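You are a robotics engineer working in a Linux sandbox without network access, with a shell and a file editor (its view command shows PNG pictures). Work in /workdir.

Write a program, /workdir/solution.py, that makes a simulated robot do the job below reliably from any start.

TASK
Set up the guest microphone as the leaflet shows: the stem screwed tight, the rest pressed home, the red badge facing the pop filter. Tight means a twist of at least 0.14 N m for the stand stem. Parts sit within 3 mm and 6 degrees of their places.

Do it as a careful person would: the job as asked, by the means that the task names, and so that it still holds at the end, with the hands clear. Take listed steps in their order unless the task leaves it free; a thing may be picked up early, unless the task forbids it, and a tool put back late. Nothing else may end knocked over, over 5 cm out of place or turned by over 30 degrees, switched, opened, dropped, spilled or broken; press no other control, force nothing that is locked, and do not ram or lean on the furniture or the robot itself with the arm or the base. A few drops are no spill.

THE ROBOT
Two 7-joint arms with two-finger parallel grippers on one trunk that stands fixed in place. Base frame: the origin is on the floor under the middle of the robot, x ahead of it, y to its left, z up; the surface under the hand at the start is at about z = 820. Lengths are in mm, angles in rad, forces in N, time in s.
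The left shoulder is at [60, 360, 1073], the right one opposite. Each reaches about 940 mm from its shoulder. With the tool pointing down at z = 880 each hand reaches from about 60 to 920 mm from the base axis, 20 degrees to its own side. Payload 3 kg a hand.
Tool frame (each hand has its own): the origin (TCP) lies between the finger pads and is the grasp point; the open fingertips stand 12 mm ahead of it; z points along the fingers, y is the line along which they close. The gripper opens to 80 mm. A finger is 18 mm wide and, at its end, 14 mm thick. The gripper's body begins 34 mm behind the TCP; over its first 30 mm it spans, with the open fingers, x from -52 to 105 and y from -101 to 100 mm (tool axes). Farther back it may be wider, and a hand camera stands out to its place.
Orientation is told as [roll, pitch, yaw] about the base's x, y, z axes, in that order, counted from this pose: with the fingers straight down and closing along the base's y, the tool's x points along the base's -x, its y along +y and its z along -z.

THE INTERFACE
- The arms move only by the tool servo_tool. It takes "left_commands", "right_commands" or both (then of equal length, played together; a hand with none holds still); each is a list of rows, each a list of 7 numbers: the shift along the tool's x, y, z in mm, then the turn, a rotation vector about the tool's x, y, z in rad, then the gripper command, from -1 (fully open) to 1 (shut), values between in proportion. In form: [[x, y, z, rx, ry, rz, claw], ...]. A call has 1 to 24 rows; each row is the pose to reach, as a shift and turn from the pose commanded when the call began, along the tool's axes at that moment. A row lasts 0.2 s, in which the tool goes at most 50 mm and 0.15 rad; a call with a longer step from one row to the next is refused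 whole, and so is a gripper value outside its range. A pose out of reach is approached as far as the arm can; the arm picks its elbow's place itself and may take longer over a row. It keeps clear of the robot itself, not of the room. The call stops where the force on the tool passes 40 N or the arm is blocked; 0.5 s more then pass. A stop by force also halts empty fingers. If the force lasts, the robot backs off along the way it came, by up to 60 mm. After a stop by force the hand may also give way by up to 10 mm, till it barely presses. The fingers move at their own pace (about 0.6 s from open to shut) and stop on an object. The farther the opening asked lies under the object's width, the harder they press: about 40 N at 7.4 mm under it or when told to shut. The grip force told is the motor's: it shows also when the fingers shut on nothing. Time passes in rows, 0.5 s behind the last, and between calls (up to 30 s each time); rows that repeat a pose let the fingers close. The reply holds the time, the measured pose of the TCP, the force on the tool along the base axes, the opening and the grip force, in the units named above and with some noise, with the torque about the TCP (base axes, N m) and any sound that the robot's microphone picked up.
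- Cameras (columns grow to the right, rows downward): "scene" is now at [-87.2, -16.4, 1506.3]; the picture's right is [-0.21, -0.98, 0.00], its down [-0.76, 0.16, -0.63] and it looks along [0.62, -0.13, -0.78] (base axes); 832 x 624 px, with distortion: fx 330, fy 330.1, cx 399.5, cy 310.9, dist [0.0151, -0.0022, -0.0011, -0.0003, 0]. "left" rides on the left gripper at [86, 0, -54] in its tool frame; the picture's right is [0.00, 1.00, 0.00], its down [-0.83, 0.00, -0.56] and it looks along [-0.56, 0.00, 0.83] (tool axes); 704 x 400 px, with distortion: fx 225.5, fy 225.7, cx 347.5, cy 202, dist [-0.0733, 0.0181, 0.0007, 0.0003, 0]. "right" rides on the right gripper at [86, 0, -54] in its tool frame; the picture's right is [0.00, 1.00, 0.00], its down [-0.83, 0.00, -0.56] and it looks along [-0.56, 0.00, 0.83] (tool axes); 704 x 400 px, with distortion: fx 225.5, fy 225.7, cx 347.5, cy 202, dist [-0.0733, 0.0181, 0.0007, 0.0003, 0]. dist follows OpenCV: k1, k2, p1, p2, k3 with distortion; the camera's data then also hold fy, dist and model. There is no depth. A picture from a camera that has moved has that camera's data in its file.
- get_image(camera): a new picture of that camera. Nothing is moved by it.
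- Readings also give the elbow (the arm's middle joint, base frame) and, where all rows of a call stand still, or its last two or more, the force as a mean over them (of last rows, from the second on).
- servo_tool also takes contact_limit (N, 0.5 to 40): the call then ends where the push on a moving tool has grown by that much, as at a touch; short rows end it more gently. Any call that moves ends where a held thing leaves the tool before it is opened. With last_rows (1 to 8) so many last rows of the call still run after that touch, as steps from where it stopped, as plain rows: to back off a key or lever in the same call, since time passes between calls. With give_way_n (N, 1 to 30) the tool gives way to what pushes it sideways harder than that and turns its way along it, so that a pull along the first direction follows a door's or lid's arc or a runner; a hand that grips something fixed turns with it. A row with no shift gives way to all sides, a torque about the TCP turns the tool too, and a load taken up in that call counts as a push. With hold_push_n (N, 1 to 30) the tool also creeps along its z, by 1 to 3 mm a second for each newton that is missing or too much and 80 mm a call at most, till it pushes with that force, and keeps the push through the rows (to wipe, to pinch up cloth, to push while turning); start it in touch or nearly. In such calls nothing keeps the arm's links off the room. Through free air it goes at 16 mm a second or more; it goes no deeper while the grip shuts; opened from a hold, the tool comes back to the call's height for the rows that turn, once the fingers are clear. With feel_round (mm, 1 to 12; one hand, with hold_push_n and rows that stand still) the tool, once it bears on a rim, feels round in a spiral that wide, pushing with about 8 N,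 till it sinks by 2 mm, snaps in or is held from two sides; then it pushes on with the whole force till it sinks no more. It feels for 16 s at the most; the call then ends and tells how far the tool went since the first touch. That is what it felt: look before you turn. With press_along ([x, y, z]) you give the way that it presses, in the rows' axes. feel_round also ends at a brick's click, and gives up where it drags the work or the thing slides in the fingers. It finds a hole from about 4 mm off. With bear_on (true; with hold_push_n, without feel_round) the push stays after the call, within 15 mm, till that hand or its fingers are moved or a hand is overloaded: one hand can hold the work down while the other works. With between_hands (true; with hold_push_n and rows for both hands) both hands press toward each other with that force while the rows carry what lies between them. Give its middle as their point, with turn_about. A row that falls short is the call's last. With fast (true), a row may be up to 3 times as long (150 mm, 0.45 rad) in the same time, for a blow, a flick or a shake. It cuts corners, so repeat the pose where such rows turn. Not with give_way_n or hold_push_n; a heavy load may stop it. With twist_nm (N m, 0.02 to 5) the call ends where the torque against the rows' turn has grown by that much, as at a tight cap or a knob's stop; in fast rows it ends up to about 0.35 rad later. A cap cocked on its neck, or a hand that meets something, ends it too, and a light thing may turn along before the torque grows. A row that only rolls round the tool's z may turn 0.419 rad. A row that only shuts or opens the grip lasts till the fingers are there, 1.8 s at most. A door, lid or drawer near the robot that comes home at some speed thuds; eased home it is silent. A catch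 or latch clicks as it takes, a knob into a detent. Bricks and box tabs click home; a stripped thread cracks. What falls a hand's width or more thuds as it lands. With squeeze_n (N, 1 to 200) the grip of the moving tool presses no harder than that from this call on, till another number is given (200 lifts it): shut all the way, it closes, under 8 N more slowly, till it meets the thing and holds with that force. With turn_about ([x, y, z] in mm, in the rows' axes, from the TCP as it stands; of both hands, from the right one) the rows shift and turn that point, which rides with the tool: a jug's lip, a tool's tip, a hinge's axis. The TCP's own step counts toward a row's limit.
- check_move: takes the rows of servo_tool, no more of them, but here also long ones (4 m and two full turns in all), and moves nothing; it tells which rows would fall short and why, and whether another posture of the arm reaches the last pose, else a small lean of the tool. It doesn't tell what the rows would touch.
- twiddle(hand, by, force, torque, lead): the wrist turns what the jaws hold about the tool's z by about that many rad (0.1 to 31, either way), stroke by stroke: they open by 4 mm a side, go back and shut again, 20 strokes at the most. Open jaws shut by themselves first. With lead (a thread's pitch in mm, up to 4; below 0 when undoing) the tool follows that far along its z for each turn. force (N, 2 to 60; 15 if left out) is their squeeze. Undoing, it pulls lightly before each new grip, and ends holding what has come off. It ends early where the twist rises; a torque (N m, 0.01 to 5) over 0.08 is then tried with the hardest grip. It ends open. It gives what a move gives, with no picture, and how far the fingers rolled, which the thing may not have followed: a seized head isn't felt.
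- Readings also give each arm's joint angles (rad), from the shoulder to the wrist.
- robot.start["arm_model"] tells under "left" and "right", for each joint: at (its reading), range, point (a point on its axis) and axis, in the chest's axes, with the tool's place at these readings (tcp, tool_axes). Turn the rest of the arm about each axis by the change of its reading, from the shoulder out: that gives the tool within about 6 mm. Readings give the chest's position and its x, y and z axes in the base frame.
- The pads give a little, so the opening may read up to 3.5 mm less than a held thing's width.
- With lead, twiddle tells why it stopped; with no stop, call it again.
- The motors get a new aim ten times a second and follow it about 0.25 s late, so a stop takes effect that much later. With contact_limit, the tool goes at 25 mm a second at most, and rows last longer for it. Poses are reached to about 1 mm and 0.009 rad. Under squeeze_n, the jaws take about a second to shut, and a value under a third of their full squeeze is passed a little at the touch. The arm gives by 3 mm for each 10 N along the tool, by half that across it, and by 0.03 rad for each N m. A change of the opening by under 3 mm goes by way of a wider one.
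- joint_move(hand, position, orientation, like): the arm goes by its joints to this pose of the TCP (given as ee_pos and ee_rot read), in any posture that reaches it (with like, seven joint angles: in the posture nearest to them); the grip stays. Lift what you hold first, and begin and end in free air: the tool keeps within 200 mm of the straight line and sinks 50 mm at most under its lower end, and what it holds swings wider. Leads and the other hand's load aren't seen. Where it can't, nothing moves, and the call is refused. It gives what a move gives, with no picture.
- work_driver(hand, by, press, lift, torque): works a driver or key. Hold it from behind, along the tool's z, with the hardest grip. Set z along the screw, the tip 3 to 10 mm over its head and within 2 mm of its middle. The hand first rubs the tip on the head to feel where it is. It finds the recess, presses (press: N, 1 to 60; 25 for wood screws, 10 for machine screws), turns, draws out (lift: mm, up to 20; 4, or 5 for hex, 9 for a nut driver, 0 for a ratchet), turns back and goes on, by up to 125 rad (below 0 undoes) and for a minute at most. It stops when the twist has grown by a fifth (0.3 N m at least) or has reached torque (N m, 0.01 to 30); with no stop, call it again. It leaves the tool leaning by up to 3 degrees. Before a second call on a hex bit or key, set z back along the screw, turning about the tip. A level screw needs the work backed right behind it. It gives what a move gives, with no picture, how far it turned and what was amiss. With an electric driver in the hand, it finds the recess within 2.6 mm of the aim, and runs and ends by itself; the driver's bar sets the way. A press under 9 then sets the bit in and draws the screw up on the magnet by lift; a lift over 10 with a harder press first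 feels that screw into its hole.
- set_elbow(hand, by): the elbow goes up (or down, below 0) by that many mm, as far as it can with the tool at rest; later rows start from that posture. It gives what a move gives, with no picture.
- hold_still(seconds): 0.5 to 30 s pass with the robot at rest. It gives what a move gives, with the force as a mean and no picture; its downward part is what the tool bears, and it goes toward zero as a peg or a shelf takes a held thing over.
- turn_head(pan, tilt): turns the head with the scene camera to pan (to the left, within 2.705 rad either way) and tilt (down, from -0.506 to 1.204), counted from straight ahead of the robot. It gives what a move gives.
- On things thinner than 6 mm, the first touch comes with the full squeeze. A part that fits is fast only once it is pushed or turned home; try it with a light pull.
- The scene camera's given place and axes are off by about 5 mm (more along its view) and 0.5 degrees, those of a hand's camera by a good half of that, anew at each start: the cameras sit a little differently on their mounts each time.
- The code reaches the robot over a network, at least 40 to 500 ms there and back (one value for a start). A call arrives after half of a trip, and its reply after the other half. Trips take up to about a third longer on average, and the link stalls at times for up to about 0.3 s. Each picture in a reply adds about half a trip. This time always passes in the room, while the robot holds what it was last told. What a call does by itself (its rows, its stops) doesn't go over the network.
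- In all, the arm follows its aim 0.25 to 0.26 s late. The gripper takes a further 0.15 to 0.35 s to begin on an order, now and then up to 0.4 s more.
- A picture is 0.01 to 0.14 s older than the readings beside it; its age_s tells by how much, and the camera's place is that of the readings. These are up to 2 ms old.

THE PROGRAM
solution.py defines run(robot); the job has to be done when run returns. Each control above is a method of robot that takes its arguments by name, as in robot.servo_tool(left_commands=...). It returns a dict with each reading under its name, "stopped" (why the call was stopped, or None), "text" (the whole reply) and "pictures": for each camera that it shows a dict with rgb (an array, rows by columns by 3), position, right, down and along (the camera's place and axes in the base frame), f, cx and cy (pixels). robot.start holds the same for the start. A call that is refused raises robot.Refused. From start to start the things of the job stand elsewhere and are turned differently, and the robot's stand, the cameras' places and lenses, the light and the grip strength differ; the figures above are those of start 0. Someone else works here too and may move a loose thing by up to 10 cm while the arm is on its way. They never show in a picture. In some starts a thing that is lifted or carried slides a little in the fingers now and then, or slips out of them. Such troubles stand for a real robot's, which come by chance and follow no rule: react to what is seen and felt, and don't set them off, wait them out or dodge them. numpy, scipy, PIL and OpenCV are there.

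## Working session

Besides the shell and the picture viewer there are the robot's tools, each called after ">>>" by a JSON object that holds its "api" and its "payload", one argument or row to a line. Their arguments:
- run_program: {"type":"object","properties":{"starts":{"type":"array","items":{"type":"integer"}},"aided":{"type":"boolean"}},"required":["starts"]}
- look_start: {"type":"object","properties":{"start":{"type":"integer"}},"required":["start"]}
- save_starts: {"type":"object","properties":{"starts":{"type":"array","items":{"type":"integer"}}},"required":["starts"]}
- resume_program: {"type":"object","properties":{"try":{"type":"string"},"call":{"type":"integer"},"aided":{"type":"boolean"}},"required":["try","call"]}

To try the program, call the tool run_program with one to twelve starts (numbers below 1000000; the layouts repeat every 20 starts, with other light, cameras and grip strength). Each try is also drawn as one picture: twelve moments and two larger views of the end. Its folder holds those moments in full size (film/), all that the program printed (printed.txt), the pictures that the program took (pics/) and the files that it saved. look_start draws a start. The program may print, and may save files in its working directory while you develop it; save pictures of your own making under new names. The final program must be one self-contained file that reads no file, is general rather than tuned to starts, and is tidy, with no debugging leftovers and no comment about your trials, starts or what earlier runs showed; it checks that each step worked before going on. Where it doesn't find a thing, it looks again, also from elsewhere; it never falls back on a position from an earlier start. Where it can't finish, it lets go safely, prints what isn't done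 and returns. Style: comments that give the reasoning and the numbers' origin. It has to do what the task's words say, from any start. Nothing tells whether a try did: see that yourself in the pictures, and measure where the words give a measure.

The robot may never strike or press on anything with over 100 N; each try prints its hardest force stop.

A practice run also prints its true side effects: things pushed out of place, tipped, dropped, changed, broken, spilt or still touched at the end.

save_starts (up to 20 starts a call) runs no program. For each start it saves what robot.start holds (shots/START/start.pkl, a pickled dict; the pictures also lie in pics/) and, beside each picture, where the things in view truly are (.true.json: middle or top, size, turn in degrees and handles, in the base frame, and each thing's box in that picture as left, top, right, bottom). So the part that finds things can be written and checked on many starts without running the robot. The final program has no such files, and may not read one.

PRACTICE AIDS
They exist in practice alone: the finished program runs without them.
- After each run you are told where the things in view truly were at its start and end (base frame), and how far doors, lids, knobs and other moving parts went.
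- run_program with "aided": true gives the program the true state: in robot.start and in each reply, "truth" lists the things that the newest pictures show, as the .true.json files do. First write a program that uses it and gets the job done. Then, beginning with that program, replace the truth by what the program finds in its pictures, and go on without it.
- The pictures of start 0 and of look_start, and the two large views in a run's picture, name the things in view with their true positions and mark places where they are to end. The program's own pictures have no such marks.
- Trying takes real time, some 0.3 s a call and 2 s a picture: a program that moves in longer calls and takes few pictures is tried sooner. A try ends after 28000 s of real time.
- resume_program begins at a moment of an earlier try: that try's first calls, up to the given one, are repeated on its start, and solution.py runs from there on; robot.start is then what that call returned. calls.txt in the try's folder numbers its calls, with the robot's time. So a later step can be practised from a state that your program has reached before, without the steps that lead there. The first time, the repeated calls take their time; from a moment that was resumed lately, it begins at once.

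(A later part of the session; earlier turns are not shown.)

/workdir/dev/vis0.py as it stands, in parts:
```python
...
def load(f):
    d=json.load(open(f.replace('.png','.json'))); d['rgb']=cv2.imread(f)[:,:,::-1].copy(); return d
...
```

View /workdir/view/a.png

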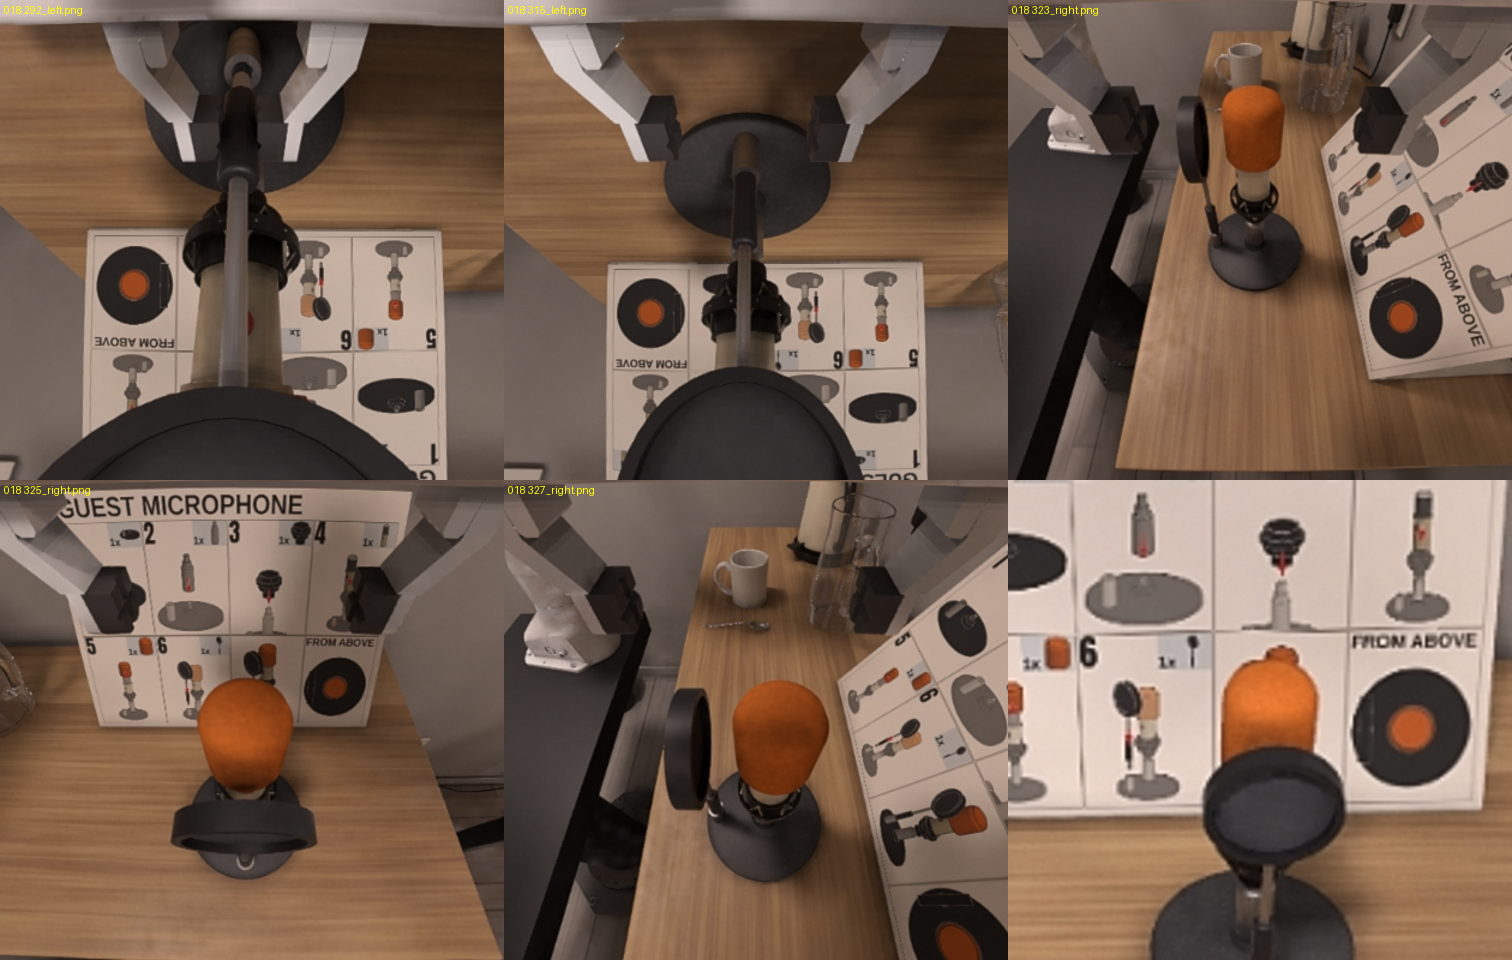

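```bash
cd /workdir && ls && ls dev runs shots/0 shots/0/pics && cat dev/base.py
```

```text
dev
pics
runs
shots
solution.py
start0
view
dev:
aid.py
base.py
e1.py
e10.py
e2.py
e3.py
e4.py
e5.py
e6.py
e7.py
e8.py
e9.py
pick.py
shape.py
sheet.py
vis0.py

runs:
002_start3
003_start3
004_start3
005_start3
006_start3
007_start3
008_start3
009_start3
010_start3
011_start3
012_start3
013_start3
014_start3
015_start3
016_start3
017_start3
018_start3

shots/0:
pics
start.pkl

shots/0/pics:
000_left.json
000_left.png
000_left.true.json
000_right.json
000_right.png
000_right.true.json
000_scene.json
000_scene.png
000_scene.true.json
import numpy as np, cv2, math, json, pickle
from scipy.spatial.transform import Rotation as Rot
np.set_printoptions(precision=2, suppress=True, linewidth=200)
R0 = np.diag([-1.0, 1.0, -1.0])
def R_of(rpy): return Rot.from_euler('xyz', rpy).as_matrix() @ R0
def rpy_of(R): return Rot.from_matrix(R @ R0.T).as_euler('xyz')
def rotv(v): return Rot.from_rotvec(v).as_matrix()
def logr(R): return Rot.from_matrix(R).as_rotvec()
def claw_for(w): return float(np.clip(1 - w/40.0, -1, 1))
class Arm:
    def __init__(s, robot, name):
        s.robot, s.name = robot, name
        s.sign = 1 if name == 'right' else -1
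        s.read(robot.start)
        s.claw = claw_for(s.width) if robot.start[name+'_gripper_force'] < 3 else 1.0
    def read(s, r):
        s.last = r
        s.p = np.array(r[s.name+'_ee_pos'], float); s.R = R_of(r[s.name+'_ee_rot'])
        s.width = r[s.name+'_grip_width']; s.F = np.array(r[s.name+'_ft_force']); s.T=np.array(r[s.name+'_ft_torque'])
        s.q = np.array(r[s.name+'_joint angles'])
        return r
    def servo(s, rows, **kw):
        return s.read(s.robot.servo_tool(**{s.name+'_commands': [[float(x) for x in row] for row in rows]}, **kw))
    def rows(s, p, R, step, turn):
        d = s.R.T @ (p - s.p); rel = s.R.T @ R
        tw = math.atan2(rel[1,0]-rel[0,1], rel[0,0]+rel[1,1]); sw = logr(rel @ rotv([0,0,-tw]))
        if abs(tw) > 0.8:
            tw = min((tw, tw-2*np.pi, tw+2*np.pi), key=lambda a: abs(s.q[6]+s.sign*a+0.785))
        n = max(1, math.ceil(np.linalg.norm(d)/step), math.ceil((np.linalg.norm(sw)+abs(tw))/turn))
        return [[*(d*t), *logr(rotv(sw*t) @ rotv([0,0,tw*t])), s.claw] for t in np.arange(1, n+1)/n]
    def move(s, p=None, R=None, claw=None, step=45, turn=0.14, hold=0, fine=0, **kw):
        p = s.p.copy() if p is None else np.array(p, float); R = s.R.copy() if R is None else R
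        if claw is not None: s.claw = claw
        for k in range(6):
            rows = s.rows(p, R, step, turn); whole = len(rows) <= 20
            r = s.servo(rows[:20] + [rows[-1]]*hold*whole, **kw)
            if r['stopped']:
                print('STOP', s.name, r['stopped'], s.p, s.F); return r
            if whole: break
        if np.linalg.norm(s.p-p) > 10 and not kw: raise RuntimeError('short '+r['text'])
        for k in range(fine):
            if np.linalg.norm(s.p-p) < 0.3 and np.linalg.norm(logr(s.R.T@R)) < 0.003: break
            r = s.servo(s.rows(p, R, step, turn))
        return r
    def grip(s, w, **kw):
        s.claw = claw_for(w); return s.servo([[0,0,0,0,0,0,s.claw]], **kw)
    def pic(s):
        return s.robot.get_image(camera=s.name)['pictures'][s.name]
    def brief(s, tag=''):
        t = s.last['text'].split('\n'); k=[i for i,l in enumerate(t) if l.startswith('time:')][0]
        extra=[l for l in t[k:] if not l.startswith(('left_','right_','chest','head','time')) and 'joints allow' not in l]
        print(tag, 't=%.1f'%s.last['time'], s.p, 'rpy', np.degrees(rpy_of(s.R)), 'w', s.width, 'g', s.last[s.name+'_gripper_force'], 'F', s.F, 'T', s.T, '|', ' '.join(t[:k]+extra))
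```

```bash
cd /workdir && cat dev/vis0.py && cat dev/shape.py && cat dev/aid.py && cat dev/sheet.py dev/pick.py
```

```text
import numpy as np, cv2, json, glob, pickle
from scipy.spatial.transform import Rotation as Rot
from scipy.optimize import least_squares
np.set_printoptions(precision=2, suppress=True, linewidth=200)
def load(f):
    d=json.load(open(f.replace('.png','.json'))); d['rgb']=cv2.imread(f)[:,:,::-1].copy(); return d
class View:
    def __init__(s,d):
        s.d=d; s.rgb=d['rgb']; s.p0=np.array(d['position'],float)
        A=np.array([d['right'],d['down'],d['along']],float).T; u,_,v=np.linalg.svd(A); s.A0=u@v
        s.img=cv2.GaussianBlur(s.rgb.astype(np.float32),(0,0),0.6); s.fix(np.zeros(6))
    def fix(s,c):
        s.p=s.p0+s.A0@c[:3]; s.A=s.A0@Rot.from_rotvec(c[3:6]/200).as_matrix()
    def flat(s,P):
        Q=(P-s.p)@s.A; return Q[...,:2]/np.maximum(Q[...,2:],1e-3)
    def pix(s,n):
        k1,k2,p1,p2,k3=s.d['dist']; x,y=n[...,0],n[...,1]; r2=x*x+y*y; g=1+r2*(k1+r2*(k2+r2*k3))
        return np.stack([(x*g+2*p1*x*y+p2*(r2+2*x*x))*s.d['f']+s.d['cx'],(y*g+p1*(r2+2*y*y)+2*p2*x*y)*s.d['fy']+s.d['cy']],-1)
    def project(s,P): return s.pix(s.flat(np.asarray(P,float)))
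    def ray(s,px):
        K=np.array([[s.d['f'],0,s.d['cx']],[0,s.d['fy'],s.d['cy']],[0,0,1]])
        n=cv2.undistortPoints(np.array(px,float).reshape(-1,1,2),K,np.array(s.d['dist'],float)).reshape(-1,2)
        return np.c_[n,np.ones(len(n))]@s.A.T
ANG=np.linspace(0,2*np.pi,72,endpoint=False)
def lathe(prof,x=0,y=0):
    return np.concatenate([np.c_[x+r*np.cos(ANG),y+r*np.sin(ANG),np.full(len(ANG),z)] for r,z in prof])
def outline(v,P,gap=3.0):
    n=v.flat(P); h=cv2.convexHull(n.astype(np.float32)*1000,returnPoints=False).ravel(); h2=np.roll(h,-1)
    L=np.linalg.norm(v.pix(n[h2])-v.pix(n[h]),axis=1); cum=np.r_[0,np.cumsum(L)]
    s=np.arange(0,min(cum[-1],4000),gap); k=np.searchsorted(cum,s,'right')-1; t=(s-cum[k])/L[k]
    a,b=h[k],h2[k]; T=v.pix(n[a]+(n[b]-n[a])*(t+.01)[:,None])-v.pix(n[a]+(n[b]-n[a])*t[:,None]); T/=np.linalg.norm(T,axis=1)[:,None]
    return a,b,t,np.c_[T[:,1],-T[:,0]],n[h]
def inside(hull,n,m):
    e=np.roll(hull,-1,0)-hull; e/=np.linalg.norm(e,axis=1)[:,None]
    return (((n[:,None]-hull)*np.c_[e[:,1],-e[:,0]]).sum(-1)<m).all(1)
def edges(v,px,N,reach):
    s=np.arange(-reach-1,reach+1.01,0.5); T=np.c_[-N[:,1],N[:,0]]
    prof=0
    for o in(-1,0,1):
        q=(px[:,None]+N[:,None]*s[None,:,None]+T[:,None]*o).astype(np.float32)
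        prof=prof+cv2.remap(v.img,q[...,0],q[...,1],cv2.INTER_LINEAR)/3
    g=np.linalg.norm(prof[:,2:]-prof[:,:-2],axis=2); s=s[1:-1]
    w=g*np.exp(-0.5*(s/reach)**2); i=np.clip(w.argmax(1),1,len(s)-2); r=np.arange(len(i))
    a,b,c=g[r,i-1],g[r,i],g[r,i+1]; ok=(b>=a)&(b>=c)&(b>3)
    H,W=v.img.shape[:2]; ok&=(px[:,0]>6)&(px[:,0]<W-6)&(px[:,1]>6)&(px[:,1]<H-6)
    return s[i]+0.25*(a-c)/np.minimum(a-2*b+c,-1e-6),b,ok
import sys; sys.path.insert(0,'/workdir/dev')
from vis0 import *
P0=dict(fx=470,fy=-65,fr=72,fh1=9.5,fr2=70,fh=12,sx=-55,sy=0,sr=10,sh=50,hr=6,tr=4.75,th=30,
 stx=455,sty=51,st_r=12.5,st_h=46,st_r2=9,st_h2=57,st_r3=6,st_h3=69.5,
 mx=555,my=67,m_r1=12,m_h1=16,m_r2=22,m_h2=50,m_r3=29,m_h3=30,m_h4=38,
 cx=410,cy=-200,c_r=18,c_h1=77,c_h2=80,c_r2=21.5,c_r3=18,c_h3=120,c_r4=15,c_h4=126,
 hx=540,hy=-240,h_r=27.5,h_h=54,h_r2=25,h_h2=60,h_r3=20,
 px=523,py=179.5,p_r=40,p_h=14)
def objs(d):
    g=type('G',(),d); Z=np.array([0,0,820.])
    O={}
    O['foot']=[lathe([(g.fr,0),(g.fr,g.fh1),(g.fr2,g.fh)],g.fx,g.fy)]
    O['sock']=[lathe([(g.sr,12),(g.sr,g.sh)],g.fx+g.sx,g.fy+g.sy)]
    O['hole']=[lathe([(g.hr,g.sh)],g.fx+g.sx,g.fy+g.sy)]
    O['stud']=[lathe([(g.tr,20),(g.tr,g.th)],g.fx,g.fy)]
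    O['stem']=[lathe([(g.st_r,0),(g.st_r,g.st_h)],g.stx,g.sty),lathe([(g.st_r2,g.st_h),(g.st_r2,g.st_h2)],g.stx,g.sty),lathe([(g.st_r3,g.st_h2),(g.st_r3,g.st_h3),(g.st_r3-1.5,71)],g.stx,g.sty)]
    O['mount']=[lathe([(g.m_r1,0),(g.m_r1,g.m_h1)],g.mx,g.my),lathe([(g.m_r2,g.m_h1),(g.m_r2,g.m_h2)],g.mx,g.my),lathe([(g.m_r3,g.m_h3),(g.m_r3,g.m_h4)],g.mx,g.my)]
    O['mic']=[lathe([(g.c_r,0),(g.c_r,g.c_h1)],g.cx,g.cy),lathe([(g.c_r2,g.c_h1),(g.c_r2,g.c_h2)],g.cx,g.cy),lathe([(g.c_r3,g.c_h2),(g.c_r3,g.c_h3),(g.c_r4,g.c_h4),(8,128)],g.cx,g.cy)]
    O['hood']=[lathe([(g.h_r,0),(g.h_r,g.h_h),(g.h_r2,g.h_h2),(g.h_r3,62)],g.hx,g.hy)]
    O['disc']=[lathe([(g.p_r,0),(g.p_r,g.p_h)],g.px,g.py)]
    return {k:[p+Z for p in v] for k,v in O.items()}
fs=[f for r in('003','005','007') for f in sorted(glob.glob(f'/workdir/runs/{r}_*/pics/*right.png'))]
fs=[f for f in fs if '003_start' not in f or '/012_' in f]
V=[View(load(f)) for f in fs]
keys=list(P0); x=np.r_[np.zeros(6),[P0[k] for k in keys]]; x0=x.copy()
def collect(x,reach):
    O=objs(dict(zip(keys,x[6:]))); S=[]
    for vi,v in enumerate(V):
        v.fix(x[:6]); H={}
        for k,ps in O.items():
            if min(((p-v.p)@v.A[:,2]).min() for p in ps)<25 or np.abs(v.flat(ps[0].mean(0))).max()>1.3: continue
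            H[k]=[outline(v,p) for p in ps]
        for k in H:
            if k=='hole' and v.p[2]<930: continue
            for j,(a,b,t,N,hull) in enumerate(H[k]):
                P=O[k][j]; Q=P[a]*(1-t[:,None])+P[b]*t[:,None]; n=v.flat(Q); px=v.pix(n)
                off,st,ok=edges(v,px,N,reach)
                for k2 in H:
                    for j2,o in enumerate(H[k2]):
                        if (k2,j2)==(k,j) or (k2=='foot' and k in('sock','hole','stud')) or (k2,k)==('sock','hole'): continue
                        ok&=~inside(o[4],n,0.008)
                ok&=~((px[:,1]>250)&((px[:,0]<275)|(px[:,0]>425)))&(px[:,1]<360)
                if ok.sum(): S.append((vi,k,j,a[ok],b[ok],t[ok],N[ok],(px+N*off[:,None])[ok],np.minimum(st[ok]/15,1)))
    return S
def res(x,S):
    O=objs(dict(zip(keys,x[6:]))); out=[]
    for v in V: v.fix(x[:6])
    for vi,k,j,a,b,t,N,q,w in S:
        P=O[k][j]; out.append(((V[vi].project(P[a]*(1-t[:,None])+P[b]*t[:,None])-q)*N).sum(1)*w)
    return np.r_[np.concatenate(out),(x-x0)*0.3]
for reach in(8,6,4,3,2.5,2):
    S=collect(x,reach); r=least_squares(res,x,args=(S,),loss='cauchy',f_scale=0.7,max_nfev=8); x=r.x
    print(reach,len(r.fun),np.median(np.abs(r.fun)),x[:6])
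print({k:round(float(a),1) for k,a in zip(keys,x[6:])})
O=objs(dict(zip(keys,x[6:]))); ims=[]
for vi in (len(V)-4,len(V)-3,len(V)-2,len(V)-1,3,9):
    v=V[vi]; v.fix(x[:6]); im=cv2.resize(v.rgb,None,fx=2,fy=2,interpolation=cv2.INTER_CUBIC)
    for s in S:
        if s[0]==vi:
            P=O[s[1]][s[2]]; q=v.project(P[s[3]]*(1-s[5][:,None])+P[s[4]]*s[5][:,None])
            for u in q: cv2.circle(im,tuple((u*2+1).astype(int)),1,(0,255,0),-1)
    ims.append(im[::-1,::-1][140:640,400:1140])
cv2.imwrite('/workdir/view/a.png',np.vstack([np.hstack(ims[i:i+2]) for i in(0,2,4)])[:,:,::-1])
D=R_of([0,0,0])
def tr(A,name,quiet=False,show=True):
    A.pic(); A.read(A.robot.hold_still(seconds=0.5))
    if not quiet: A.brief('   still')
    for t in A.last.get('truth',[]):
        if t['name']==name:
            if show: print('   truth',t['centre'],t['yaw'],t['tilt'],t['foot_top_z'])
            return t
def grab(A,name,guess,z,hi,R=D):
    x,y=guess
    for k in range(3):
        A.move([x,y,hi],R,claw=-1,fine=1)
        x,y,_=tr(A,name,1,0)['centre']
        A.move([x,y,hi],R,fine=1); A.move([x,y,z],R,fine=2)
        t=tr(A,name,1)
        if t and np.hypot(t['centre'][0]-x,t['centre'][1]-y)<3: break
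        A.move([x,y,hi+60],R); x,y,_=tr(A,name,1,0)['centre']
    A.grip(0); A.brief('gripped'); A.pic(); return t
import sys,glob
from PIL import Image, ImageDraw
# usage: sheet.py run pattern first count cols [scale] [crop l t r b]
run,pat,first,count,cols=sys.argv[1],sys.argv[2],int(sys.argv[3]),int(sys.argv[4]),int(sys.argv[5])
sc=float(sys.argv[6]) if len(sys.argv)>6 else 1
crop=tuple(map(int,sys.argv[7:11])) if len(sys.argv)>10 else None
d=glob.glob(f'/workdir/runs/{run}*')[0]
fs=[f for f in sorted(glob.glob(f'{d}/pics/*{pat}*.png')) if '/000_' not in f]
if pat=='': fs=[f for f in fs if 'scene' not in f]
print(len(fs)); fs=fs[first:][:count]
ims=[]
for f in fs:
    im=Image.open(f).convert('RGB')
    if 'scene' not in f: im=im.rotate(180)
    if crop: im=im.crop(crop)
    im=im.resize((int(im.width*sc),int(im.height*sc)),Image.BICUBIC)
    ImageDraw.Draw(im).text((4,4),f.split('/')[-1],fill=(255,255,0)); ims.append(im)
w,h=max(i.width for i in ims),max(i.height for i in ims)
W=Image.new('RGB',(w*cols,h*((len(ims)+cols-1)//cols)))
for i,im in enumerate(ims): W.paste(im,((i%cols)*w,(i//cols)*h))
W.save('/workdir/view/a.png')
import sys,glob
from PIL import Image, ImageDraw
# usage: pick.py cols scale l t r b run:idx ...
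cols,sc=int(sys.argv[1]),float(sys.argv[2]); crop=tuple(map(int,sys.argv[3:7])); ims=[]
for a in sys.argv[7:]:
    run,idx=a.split(':'); d=glob.glob(f'/workdir/runs/{run}_*')[0]
    fs=[f for f in sorted(glob.glob(f'{d}/pics/*.png')) if '/000_' not in f]
    for i in idx.split(','):
        f=fs[int(i)] if i[0]!='n' else [f for f in fs if int(f.split('/')[-1].split('_')[0])==int(i[1:])][0]
        im=Image.open(f).convert('RGB')
        if 'scene' not in f: im=im.rotate(180)
        im=im.crop(crop); im=im.resize((int(im.width*sc),int(im.height*sc)),Image.BICUBIC)
        ImageDraw.Draw(im).text((4,4),run+' '+f.split('/')[-1],fill=(255,255,0)); ims.append(im)
w,h=ims[0].size
W=Image.new('RGB',(w*cols,h*((len(ims)+cols-1)//cols)))
for i,im in enumerate(ims): W.paste(im,((i%cols)*w,(i//cols)*h))
W.save('/workdir/view/a.png')
```

View /workdir/start0/pics/000_scene.png

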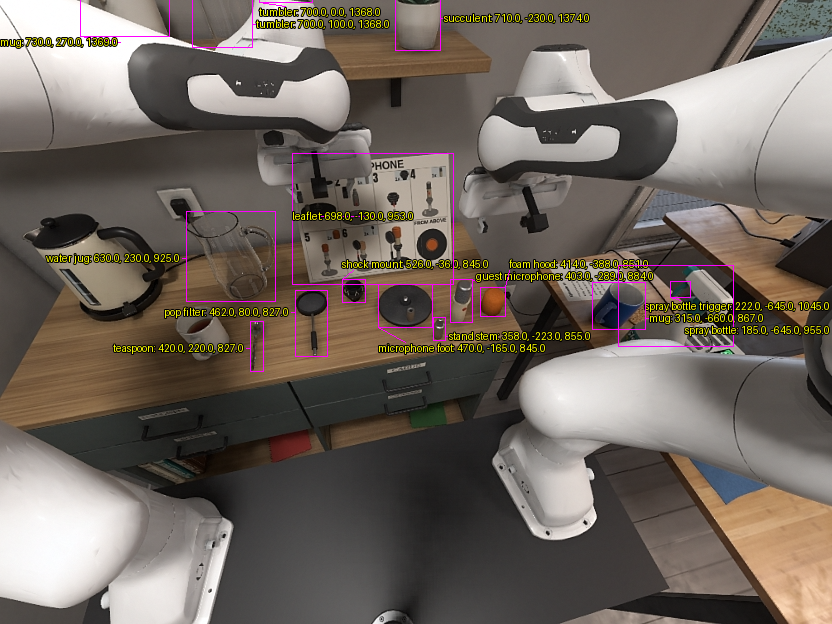

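```bash
cd /workdir && python3 - <<'E'
import json,glob,pickle
for s in range(20):
    T={}
    for f in glob.glob(f'shots/{s}/pics/*.true.json'):
        d=json.load(open(f))
        things=d if isinstance(d,list) else d.get('things',d)
        for t in things: T[t['name']+('' if t['name'] not in('mug',) else str(round(t['centre'][2])))]=t
    if s==0: print(list(T)); print(T['pop filter']); print(T['leaflet'])
    st=pickle.load(open(f'shots/{s}/start.pkl','rb'))
    f=T.get('microphone foot')
    def c(n): 
        t=T.get(n); return '%-16s'%('-' if not t else '%d,%d/%d'%(t['centre'][0],t['centre'][1],t['yaw']))
    print(s,c('microphone foot'),c('stand stem'),c('shock mount'),c('guest microphone'),c('foam hood'),c('pop filter'),c('leaflet'),st['left_ee_pos'],st['right_ee_pos'],st['head pan, tilt'] if 'head pan, tilt' in st else '')
print(st.keys())
E
ls runs/018_start3 runs/018_start3/pics | head -60; cat runs/003_start3/printed.txt | head -30
```

```text
['guest microphone', 'stand stem', 'shock mount', 'foam hood', 'pop filter', 'tumbler', 'leaflet', 'microphone foot', 'water jug', 'spray bottle trigger', 'succulent', 'teaspoon', 'mug1369', 'mug867', 'spray bottle']
{'name': 'pop filter', 'centre': [462.0, 80.0, 827.0], 'size': [80.0, 14.0, 208.0], 'yaw': -90.0, 'tilt': 90, 'foot_top_z': [820.0, 834.0], 'box': [373, -5, 426, 141]}
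{'name': 'leaflet', 'centre': [698.0, -130.0, 953.0], 'size': [420.0, 193.0, 265.0], 'yaw': -91.0, 'tilt': 0, 'foot_top_z': [820.0, 1085.0], 'box': [79, 156, 414, 362]}
0 470,-165/-90     358,-223/-69     526,-36/-77      403,-289/-73     414,-388/108     462,80/-90       698,-130/-91     [529.0, -1.6, 1137.8] [415.5, -351.9, 1098.0] [-0.211, 0.887]
1 470,-65/-90      359,56/56        535,-218/-82     392,-263/-100    497,-305/-86     476,184/-89      -                [332.8, 46.5, 1160.2] [484.8, -388.4, 1147.7] [-0.089, 0.895]
2 720,-65/-90      606,45/83        760,63/106       639,-248/-27     774,-226/-142    700,178/-92      -                [529.2, 202.7, 1085.6] [478.0, -206.1, 1114.7] [-0.005, 0.726]
3 470,-65/-90      455,51/-125      555,67/-85       410,-200/90      540,-240/121     459,175/-86      702,-42/-90      [552.5, 147.2, 1162.9] [564.8, -228.9, 1097.3] [-0.017, 0.88]
4 620,-65/-90      552,78/-49       636,71/98        669,-214/99      546,-193/-27     598,183/-89      847,-68/-89      [524.9, 178.1, 1167.0] [613.2, -302.9, 1159.1] [0.059, 0.778]
5 520,-65/-90      409,-73/70       518,66/-102      424,59/-172      569,-185/-86     523,171/-86      744,10/-90       [528.9, 232.3, 1069.8] [600.2, -210.1, 1077.1] [-0.017, 0.845]
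6 470,-165/-90     364,-184/52      526,-39/-75      393,-377/178     470,-340/120     466,68/-95       699,-165/-90     [406.9, 53.6, 1068.1] [485.2, -424.8, 1062.6] [-0.211, 0.895]
7 520,-65/-90      507,74/-126      593,77/0         468,-194/22      586,-209/26      505,183/-91      754,-93/-90      [527.5, 156.2, 1127.1] [597.0, -336.7, 1160.9] [0.0, 0.846]
8 420,-65/-90      346,-170/120     496,68/-64       323,-276/1       488,-204/97      397,190/-96      649,-65/-90      [404.7, 68.9, 1133.3] [484.8, -280.9, 1075.7] [-0.136, 0.941]
9 570,-65/-90      526,44/20        599,65/-91       504,-203/150     610,-229/-92     584,186/-90      800,-102/-89     [627.7, 198.5, 1147.4] [637.6, -261.9, 1095.0] [0.01, 0.819]
10 470,-65/-90      442,48/-177      521,59/-100      394,-239/91      506,-197/141     475,169/-80      701,-45/-90      [536.2, 191.5, 1086.3] [544.6, -344.4, 1066.3] [-0.086, 1.051]
11 520,-65/-90      414,48/156       601,61/-90       491,76/-47       503,-249/41      495,192/-89      749,-65/-90      [601.2, 254.4, 1133.5] [472.1, -211.2, 1144.9] [-0.068, 0.867]
12 520,-115/-90     412,-81/173      538,6/-82        458,19/-66       432,-309/171     523,120/-92      722,-157/-89     [586.1, 190.4, 1142.8] [479.2, -265.2, 1075.1] [-0.129, 0.862]
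13 620,-65/-90      617,-180/144     652,77/94        675,-294/-105    696,-211/-99     616,178/-90      -                [546.3, 179.7, 1114.5] [548.5, -380.7, 1103.0] [0.002, 0.75]
14 570,-65/-90      517,261/80       542,68/135       506,-198/-76     599,-265/-115    544,183/-88      799,-65/-90      [640.7, 211.1, 1159.2] [468.0, -237.2, 1154.7] [0.038, 0.827]
15 420,-65/-90      316,70/-66       405,60/-80       381,-197/99      483,-279/-123    426,169/-94      649,-65/-90      [463.2, 143.8, 1153.2] [429.8, -224.9, 1126.4] [-0.12, 0.913]
16 470,-65/-90      366,-127/56      480,75/-85       474,-197/-165    530,-286/25      481,168/-88      699,-65/-90      [464.5, 139.7, 1161.9] [438.4, -284.3, 1115.7] [-0.059, 0.88]
17 620,-65/-90      687,-173/126     636,56/-82       530,-186/-75     665,-246/22      622,174/-93      849,-65/-90      [643.2, 233.1, 1069.1] [552.8, -339.1, 1132.0] [-0.065, 0.773]
18 570,-115/-90     465,20/-86       631,9/-180       624,-352/119     532,-241/104     553,108/-83      797,-159/-88     [516.9, 147.8, 1135.5] [529.4, -375.5, 1153.1] [-0.143, 0.798]
19 570,-115/-90     642,-267/-116    502,5/-97        451,-101/45      572,-307/-15     570,124/-95      802,-124/-90     [626.7, 153.9, 1074.5] [478.6, -381.1, 1073.7] [-0.054, 0.822]
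dict_keys(['stopped', 'text', 'time', 'left_ee_pos', 'left_ee_rot', 'left_ft_force', 'left_ft_torque', 'left_grip_width', 'left_gripper_force', 'left_joint angles', 'left_elbow', 'right_ee_pos', 'right_ee_rot', 'right_ft_force', 'right_ft_torque', 'right_grip_width', 'right_gripper_force', 'right_joint angles', 'right_elbow', 'chest position', 'chest axes', 'head pan, tilt', 'pictures', 'arm_model'])
runs/018_start3:
calls.txt
film
film.png
pics
printed.txt
solution.py

runs/018_start3/pics:
292_left.json
292_left.png
295_left.json
295_left.png
298_left.json
298_left.png
301_left.json
301_left.png
304_left.json
304_left.png
308_left.json
308_left.png
311_left.json
311_left.png
315_left.json
315_left.png
321_scene.json
321_scene.png
323_right.json
323_right.png
325_right.json
325_right.png
327_right.json
327_right.png
[{'name': 'guest microphone', 'centre': [410.0, -200.0, 884.0], 'size': [43.0, 43.0, 128.0], 'yaw': 90.0, 'tilt': 0, 'foot_top_z': [820.0, 948.0]}, {'name': 'stand stem', 'centre': [455.0, 51.0, 855.0], 'size': [25.0, 25.0, 71.0], 'yaw': -125.0, 'tilt': 0, 'foot_top_z': [820.0, 891.0]}, {'name': 'shock mount', 'centre': [555.0, 67.0, 845.0], 'size': [58.0, 58.0, 50.0], 'yaw': -85.0, 'tilt': 0, 'foot_top_z': [820.0, 870.0]}, {'name': 'foam hood', 'centre': [540.0, -240.0, 851.0], 'size': [55.0, 55.0, 62.0], 'yaw': 121.0, 'tilt': 0, 'foot_top_z': [820.0, 882.0]}, {'name': 'pop filter', 'centre': [459.0, 175.0, 827.0], 'size': [80.0, 14.0, 208.0], 'yaw': -86.0, 'tilt': 90, 'foot_top_z': [820.0, 834.0]}, {'name': 'tumbler', 'centre': [700.0, 100.0, 1368.0], 'size': [80.0, 78.0, 92.0], 'yaw': -90.0, 'tilt': 0, 'foot_top_z': [1322.0, 1414.0]}, {'name': 'leaflet', 'centre': [702.0, -42.0, 953.0], 'size': [420.0, 193.0, 265.0], 'yaw': -90.0, 'tilt': 0, 'foot_top_z':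 [820.0, 1085.0]}, {'name': 'succulent', 'centre': [710.0, -130.0, 1374.0], 'size': [84.0, 84.0, 105.0], 'yaw': -90.0, 'tilt': 0, 'foot_top_z': [1322.0, 1427.0]}, {'name': 'microphone foot', 'centre': [470.0, -65.0, 845.0], 'size': [144.0, 144.0, 50.0], 'yaw': -90.0, 'tilt': 0, 'foot_top_z': [820.0, 870.0]}, {'name': 'water jug', 'centre': [630.0, 330.0, 925.0], 'size': [175.0, 119.0, 210.0], 'yaw': -90.0, 'tilt': 0, 'foot_top_z': [820.0, 1030.0], 'handles': [[630.0, 249.0, 954.0]]}, {'name': 'teaspoon', 'centre': [420.0, 320.0, 827.0], 'size': [140.0, 29.0, 14.0], 'yaw': -5.0, 'tilt': 0, 'foot_top_z': [820.0, 834.0], 'handles': [[401.0, 321.0, 827.0]]}, {'name': 'mug', 'centre': [430.0, 420.0, 867.0], 'size': [116.0, 78.0, 95.0], 'yaw': 180.0, 'tilt': 0, 'foot_top_z': [820.0, 915.0], 'handles': [[376.0, 420.0, 875.0]]}]
time: 6.2
left_ee_pos: [399.8, 380.6, 1150.5]
left_ee_rot: [0.0, 0.0, 0.0]
left_ft_force: [-0.3, 0.2, 0.0]
left_ft_torque: [0.03, 0.0, 0.0]
left_grip_width: 80.0
left_gripper_force: 0.0
left_joint angles: [0.138, -0.709, -0.157, 2.506, -0.105, 1.339, 0.042]
left_elbow: [-79.8, 391.4, 1365.7]
right_ee_pos: [521.4, -42.1, 1030.3]
right_ee_rot: [-0.002, -0.503, 0.002]
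right_ft_force: [-0.2, 0.1, -0.6]
right_ft_torque: [0.0, -0.04, -0.01]
right_grip_width: 79.9
right_gripper_force: 0.0
right_joint angles: [0.175, -0.052, 0.45, 2.361, -0.597, 0.485, 1.112]
right_elbow: [111.5, -313.3, 1391.5]
right joints allow a turn about the tool's z of: [0.873, -4.712]
chest position: [-0.1, -0.0, 1073.0]
chest axes: [[1.0, 0.0, 0.0002], [0.0, 1.0, 0.0], [-0.0002, 0.0, 1.0]]
head pan, tilt: [-0.017, 0.88]
['stopped', 'text', 'time', 'left_ee_pos', 'left_ee_rot', 'left_ft_force', 'left_ft_torque', 'left_grip_width', 'left_gripper_force', 'left_joint angles', 'left_elbow', 'right_ee_pos', 'right_ee_rot', 'right_ft_force', 'right_ft_torque', 'right_grip_width', 'right_gripper_force', 'right_joint angles', 'right_elbow', "right joints allow a turn about the tool's z of", 'chest position', 'chest axes', 'head pan, tilt', 'truth', 'pictures'] []
taken
time: 8.2
left_ee_pos: [400.0, 380.5, 1150.4]
left_ee_rot: [0.0, 0.0, 0.0]
left_ft_force: [-0.9, -0.4, -0.1]
left_ft_torque: [-0.01, -0.01, -0.04]
left_grip_width: 80.0
```

```bash
cd /workdir && python3 - <<'E'
from PIL import Image
ims=[Image.open(f'shots/{s}/pics/000_left.png').convert('RGB').rotate(180) for s in (1,2,4,5,6,7)]
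W=Image.new('RGB',(704*2,400*3))
for i,im in enumerate(ims): W.paste(im,((i%2)*704,(i//2)*400))
W.save('view/a.png')
E
```

```text
(no output)
```

View /workdir/view/a.png

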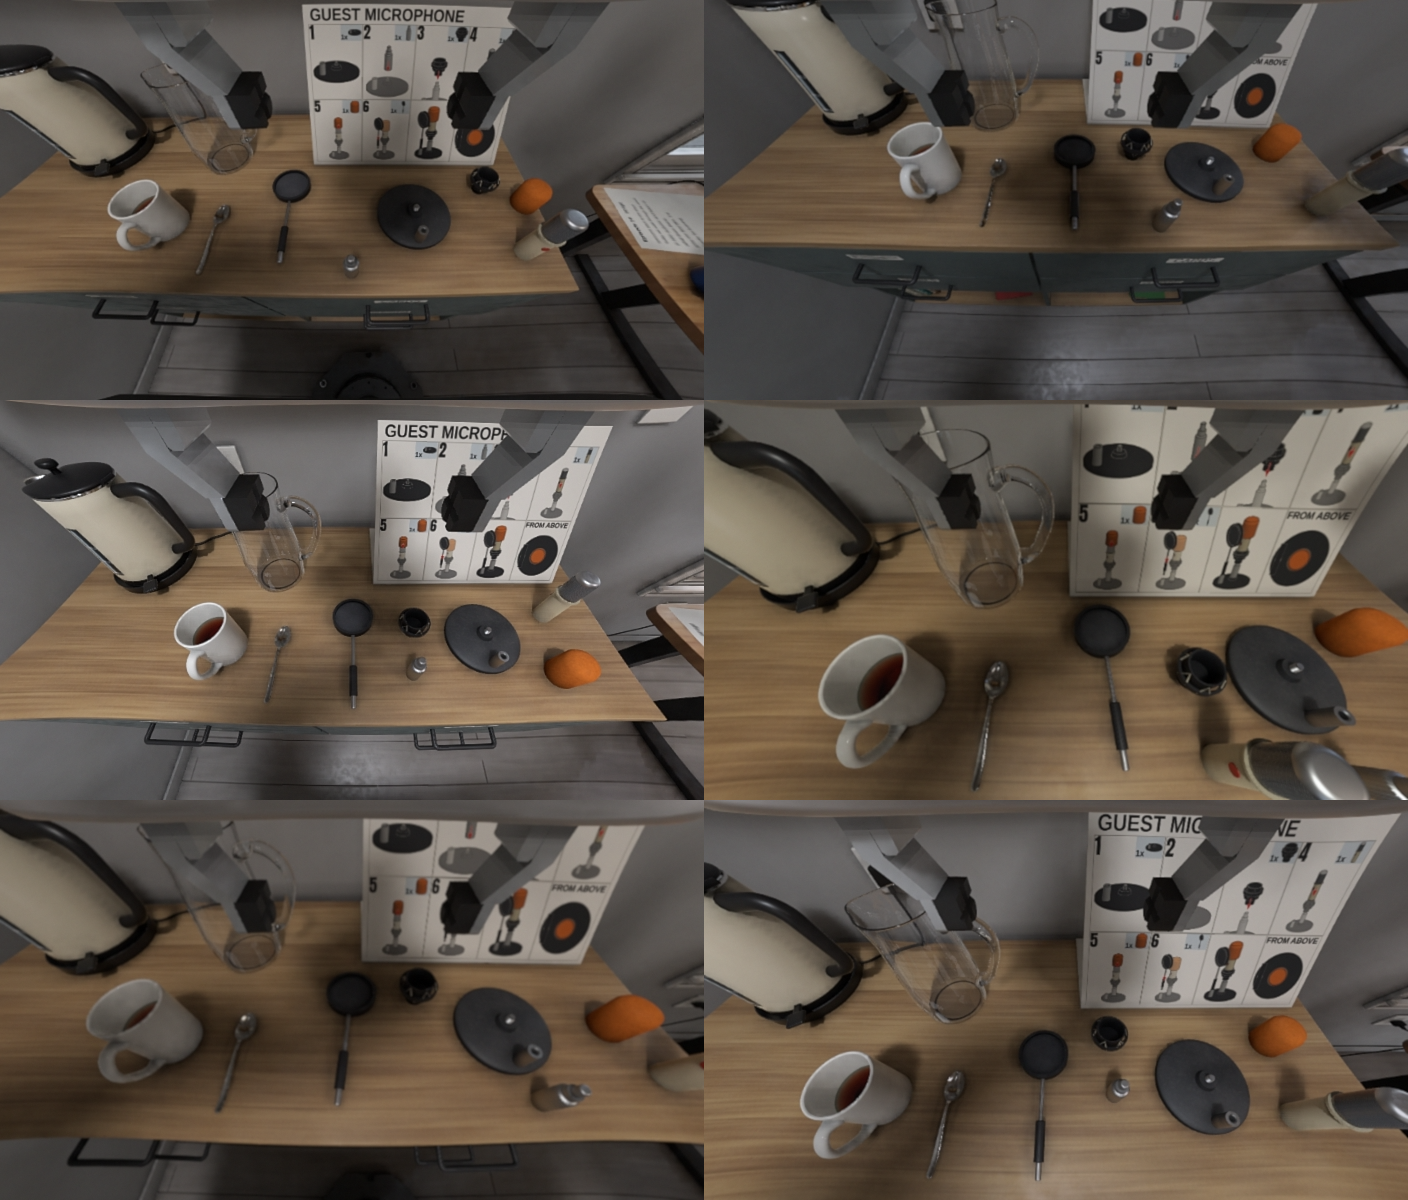

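>>> {"api": "save_starts", "payload": {
  "starts": [100,101,102,103,104,105,106,107,108,109,110,111,112,113,114,115,116,117,118,119]
}}

```text
shots/100: start.pkl, pics/000_scene.true.json, pics/000_right.true.json, pics/000_left.true.json
shots/101: start.pkl, pics/000_scene.true.json, pics/000_right.true.json, pics/000_left.true.json
shots/102: start.pkl, pics/000_scene.true.json, pics/000_right.true.json, pics/000_left.true.json
shots/103: start.pkl, pics/000_scene.true.json, pics/000_right.true.json, pics/000_left.true.json
shots/104: start.pkl, pics/000_scene.true.json, pics/000_right.true.json, pics/000_left.true.json
shots/105: start.pkl, pics/000_scene.true.json, pics/000_right.true.json, pics/000_left.true.json
shots/106: start.pkl, pics/000_scene.true.json, pics/000_right.true.json, pics/000_left.true.json
shots/107: start.pkl, pics/000_scene.true.json, pics/000_right.true.json, pics/000_left.true.json
shots/108: start.pkl, pics/000_scene.true.json, pics/000_right.true.json, pics/000_left.true.json
shots/109: start.pkl, pics/000_scene.true.json, pics/000_right.true.json, pics/000_left.true.json
shots/110: start.pkl, pics/000_scene.true.json, pics/000_right.true.json, pics/000_left.true.json
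shots/111: start.pkl, pics/000_scene.true.json, pics/000_right.true.json, pics/000_left.true.json
shots/112: start.pkl, pics/000_scene.true.json, pics/000_right.true.json, pics/000_left.true.json
shots/113: start.pkl, pics/000_scene.true.json, pics/000_right.true.json, pics/000_left.true.json
shots/114: start.pkl, pics/000_scene.true.json, pics/000_right.true.json, pics/000_left.true.json
shots/115: start.pkl, pics/000_scene.true.json, pics/000_right.true.json, pics/000_left.true.json
shots/116: start.pkl, pics/000_scene.true.json, pics/000_right.true.json, pics/000_left.true.json
shots/117: start.pkl, pics/000_scene.true.json, pics/000_right.true.json, pics/000_left.true.json
shots/118: start.pkl, pics/000_scene.true.json, pics/000_right.true.json, pics/000_left.true.json
shots/119: start.pkl, pics/000_scene.true.json, pics/000_right.true.json, pics/000_left.true.json
```

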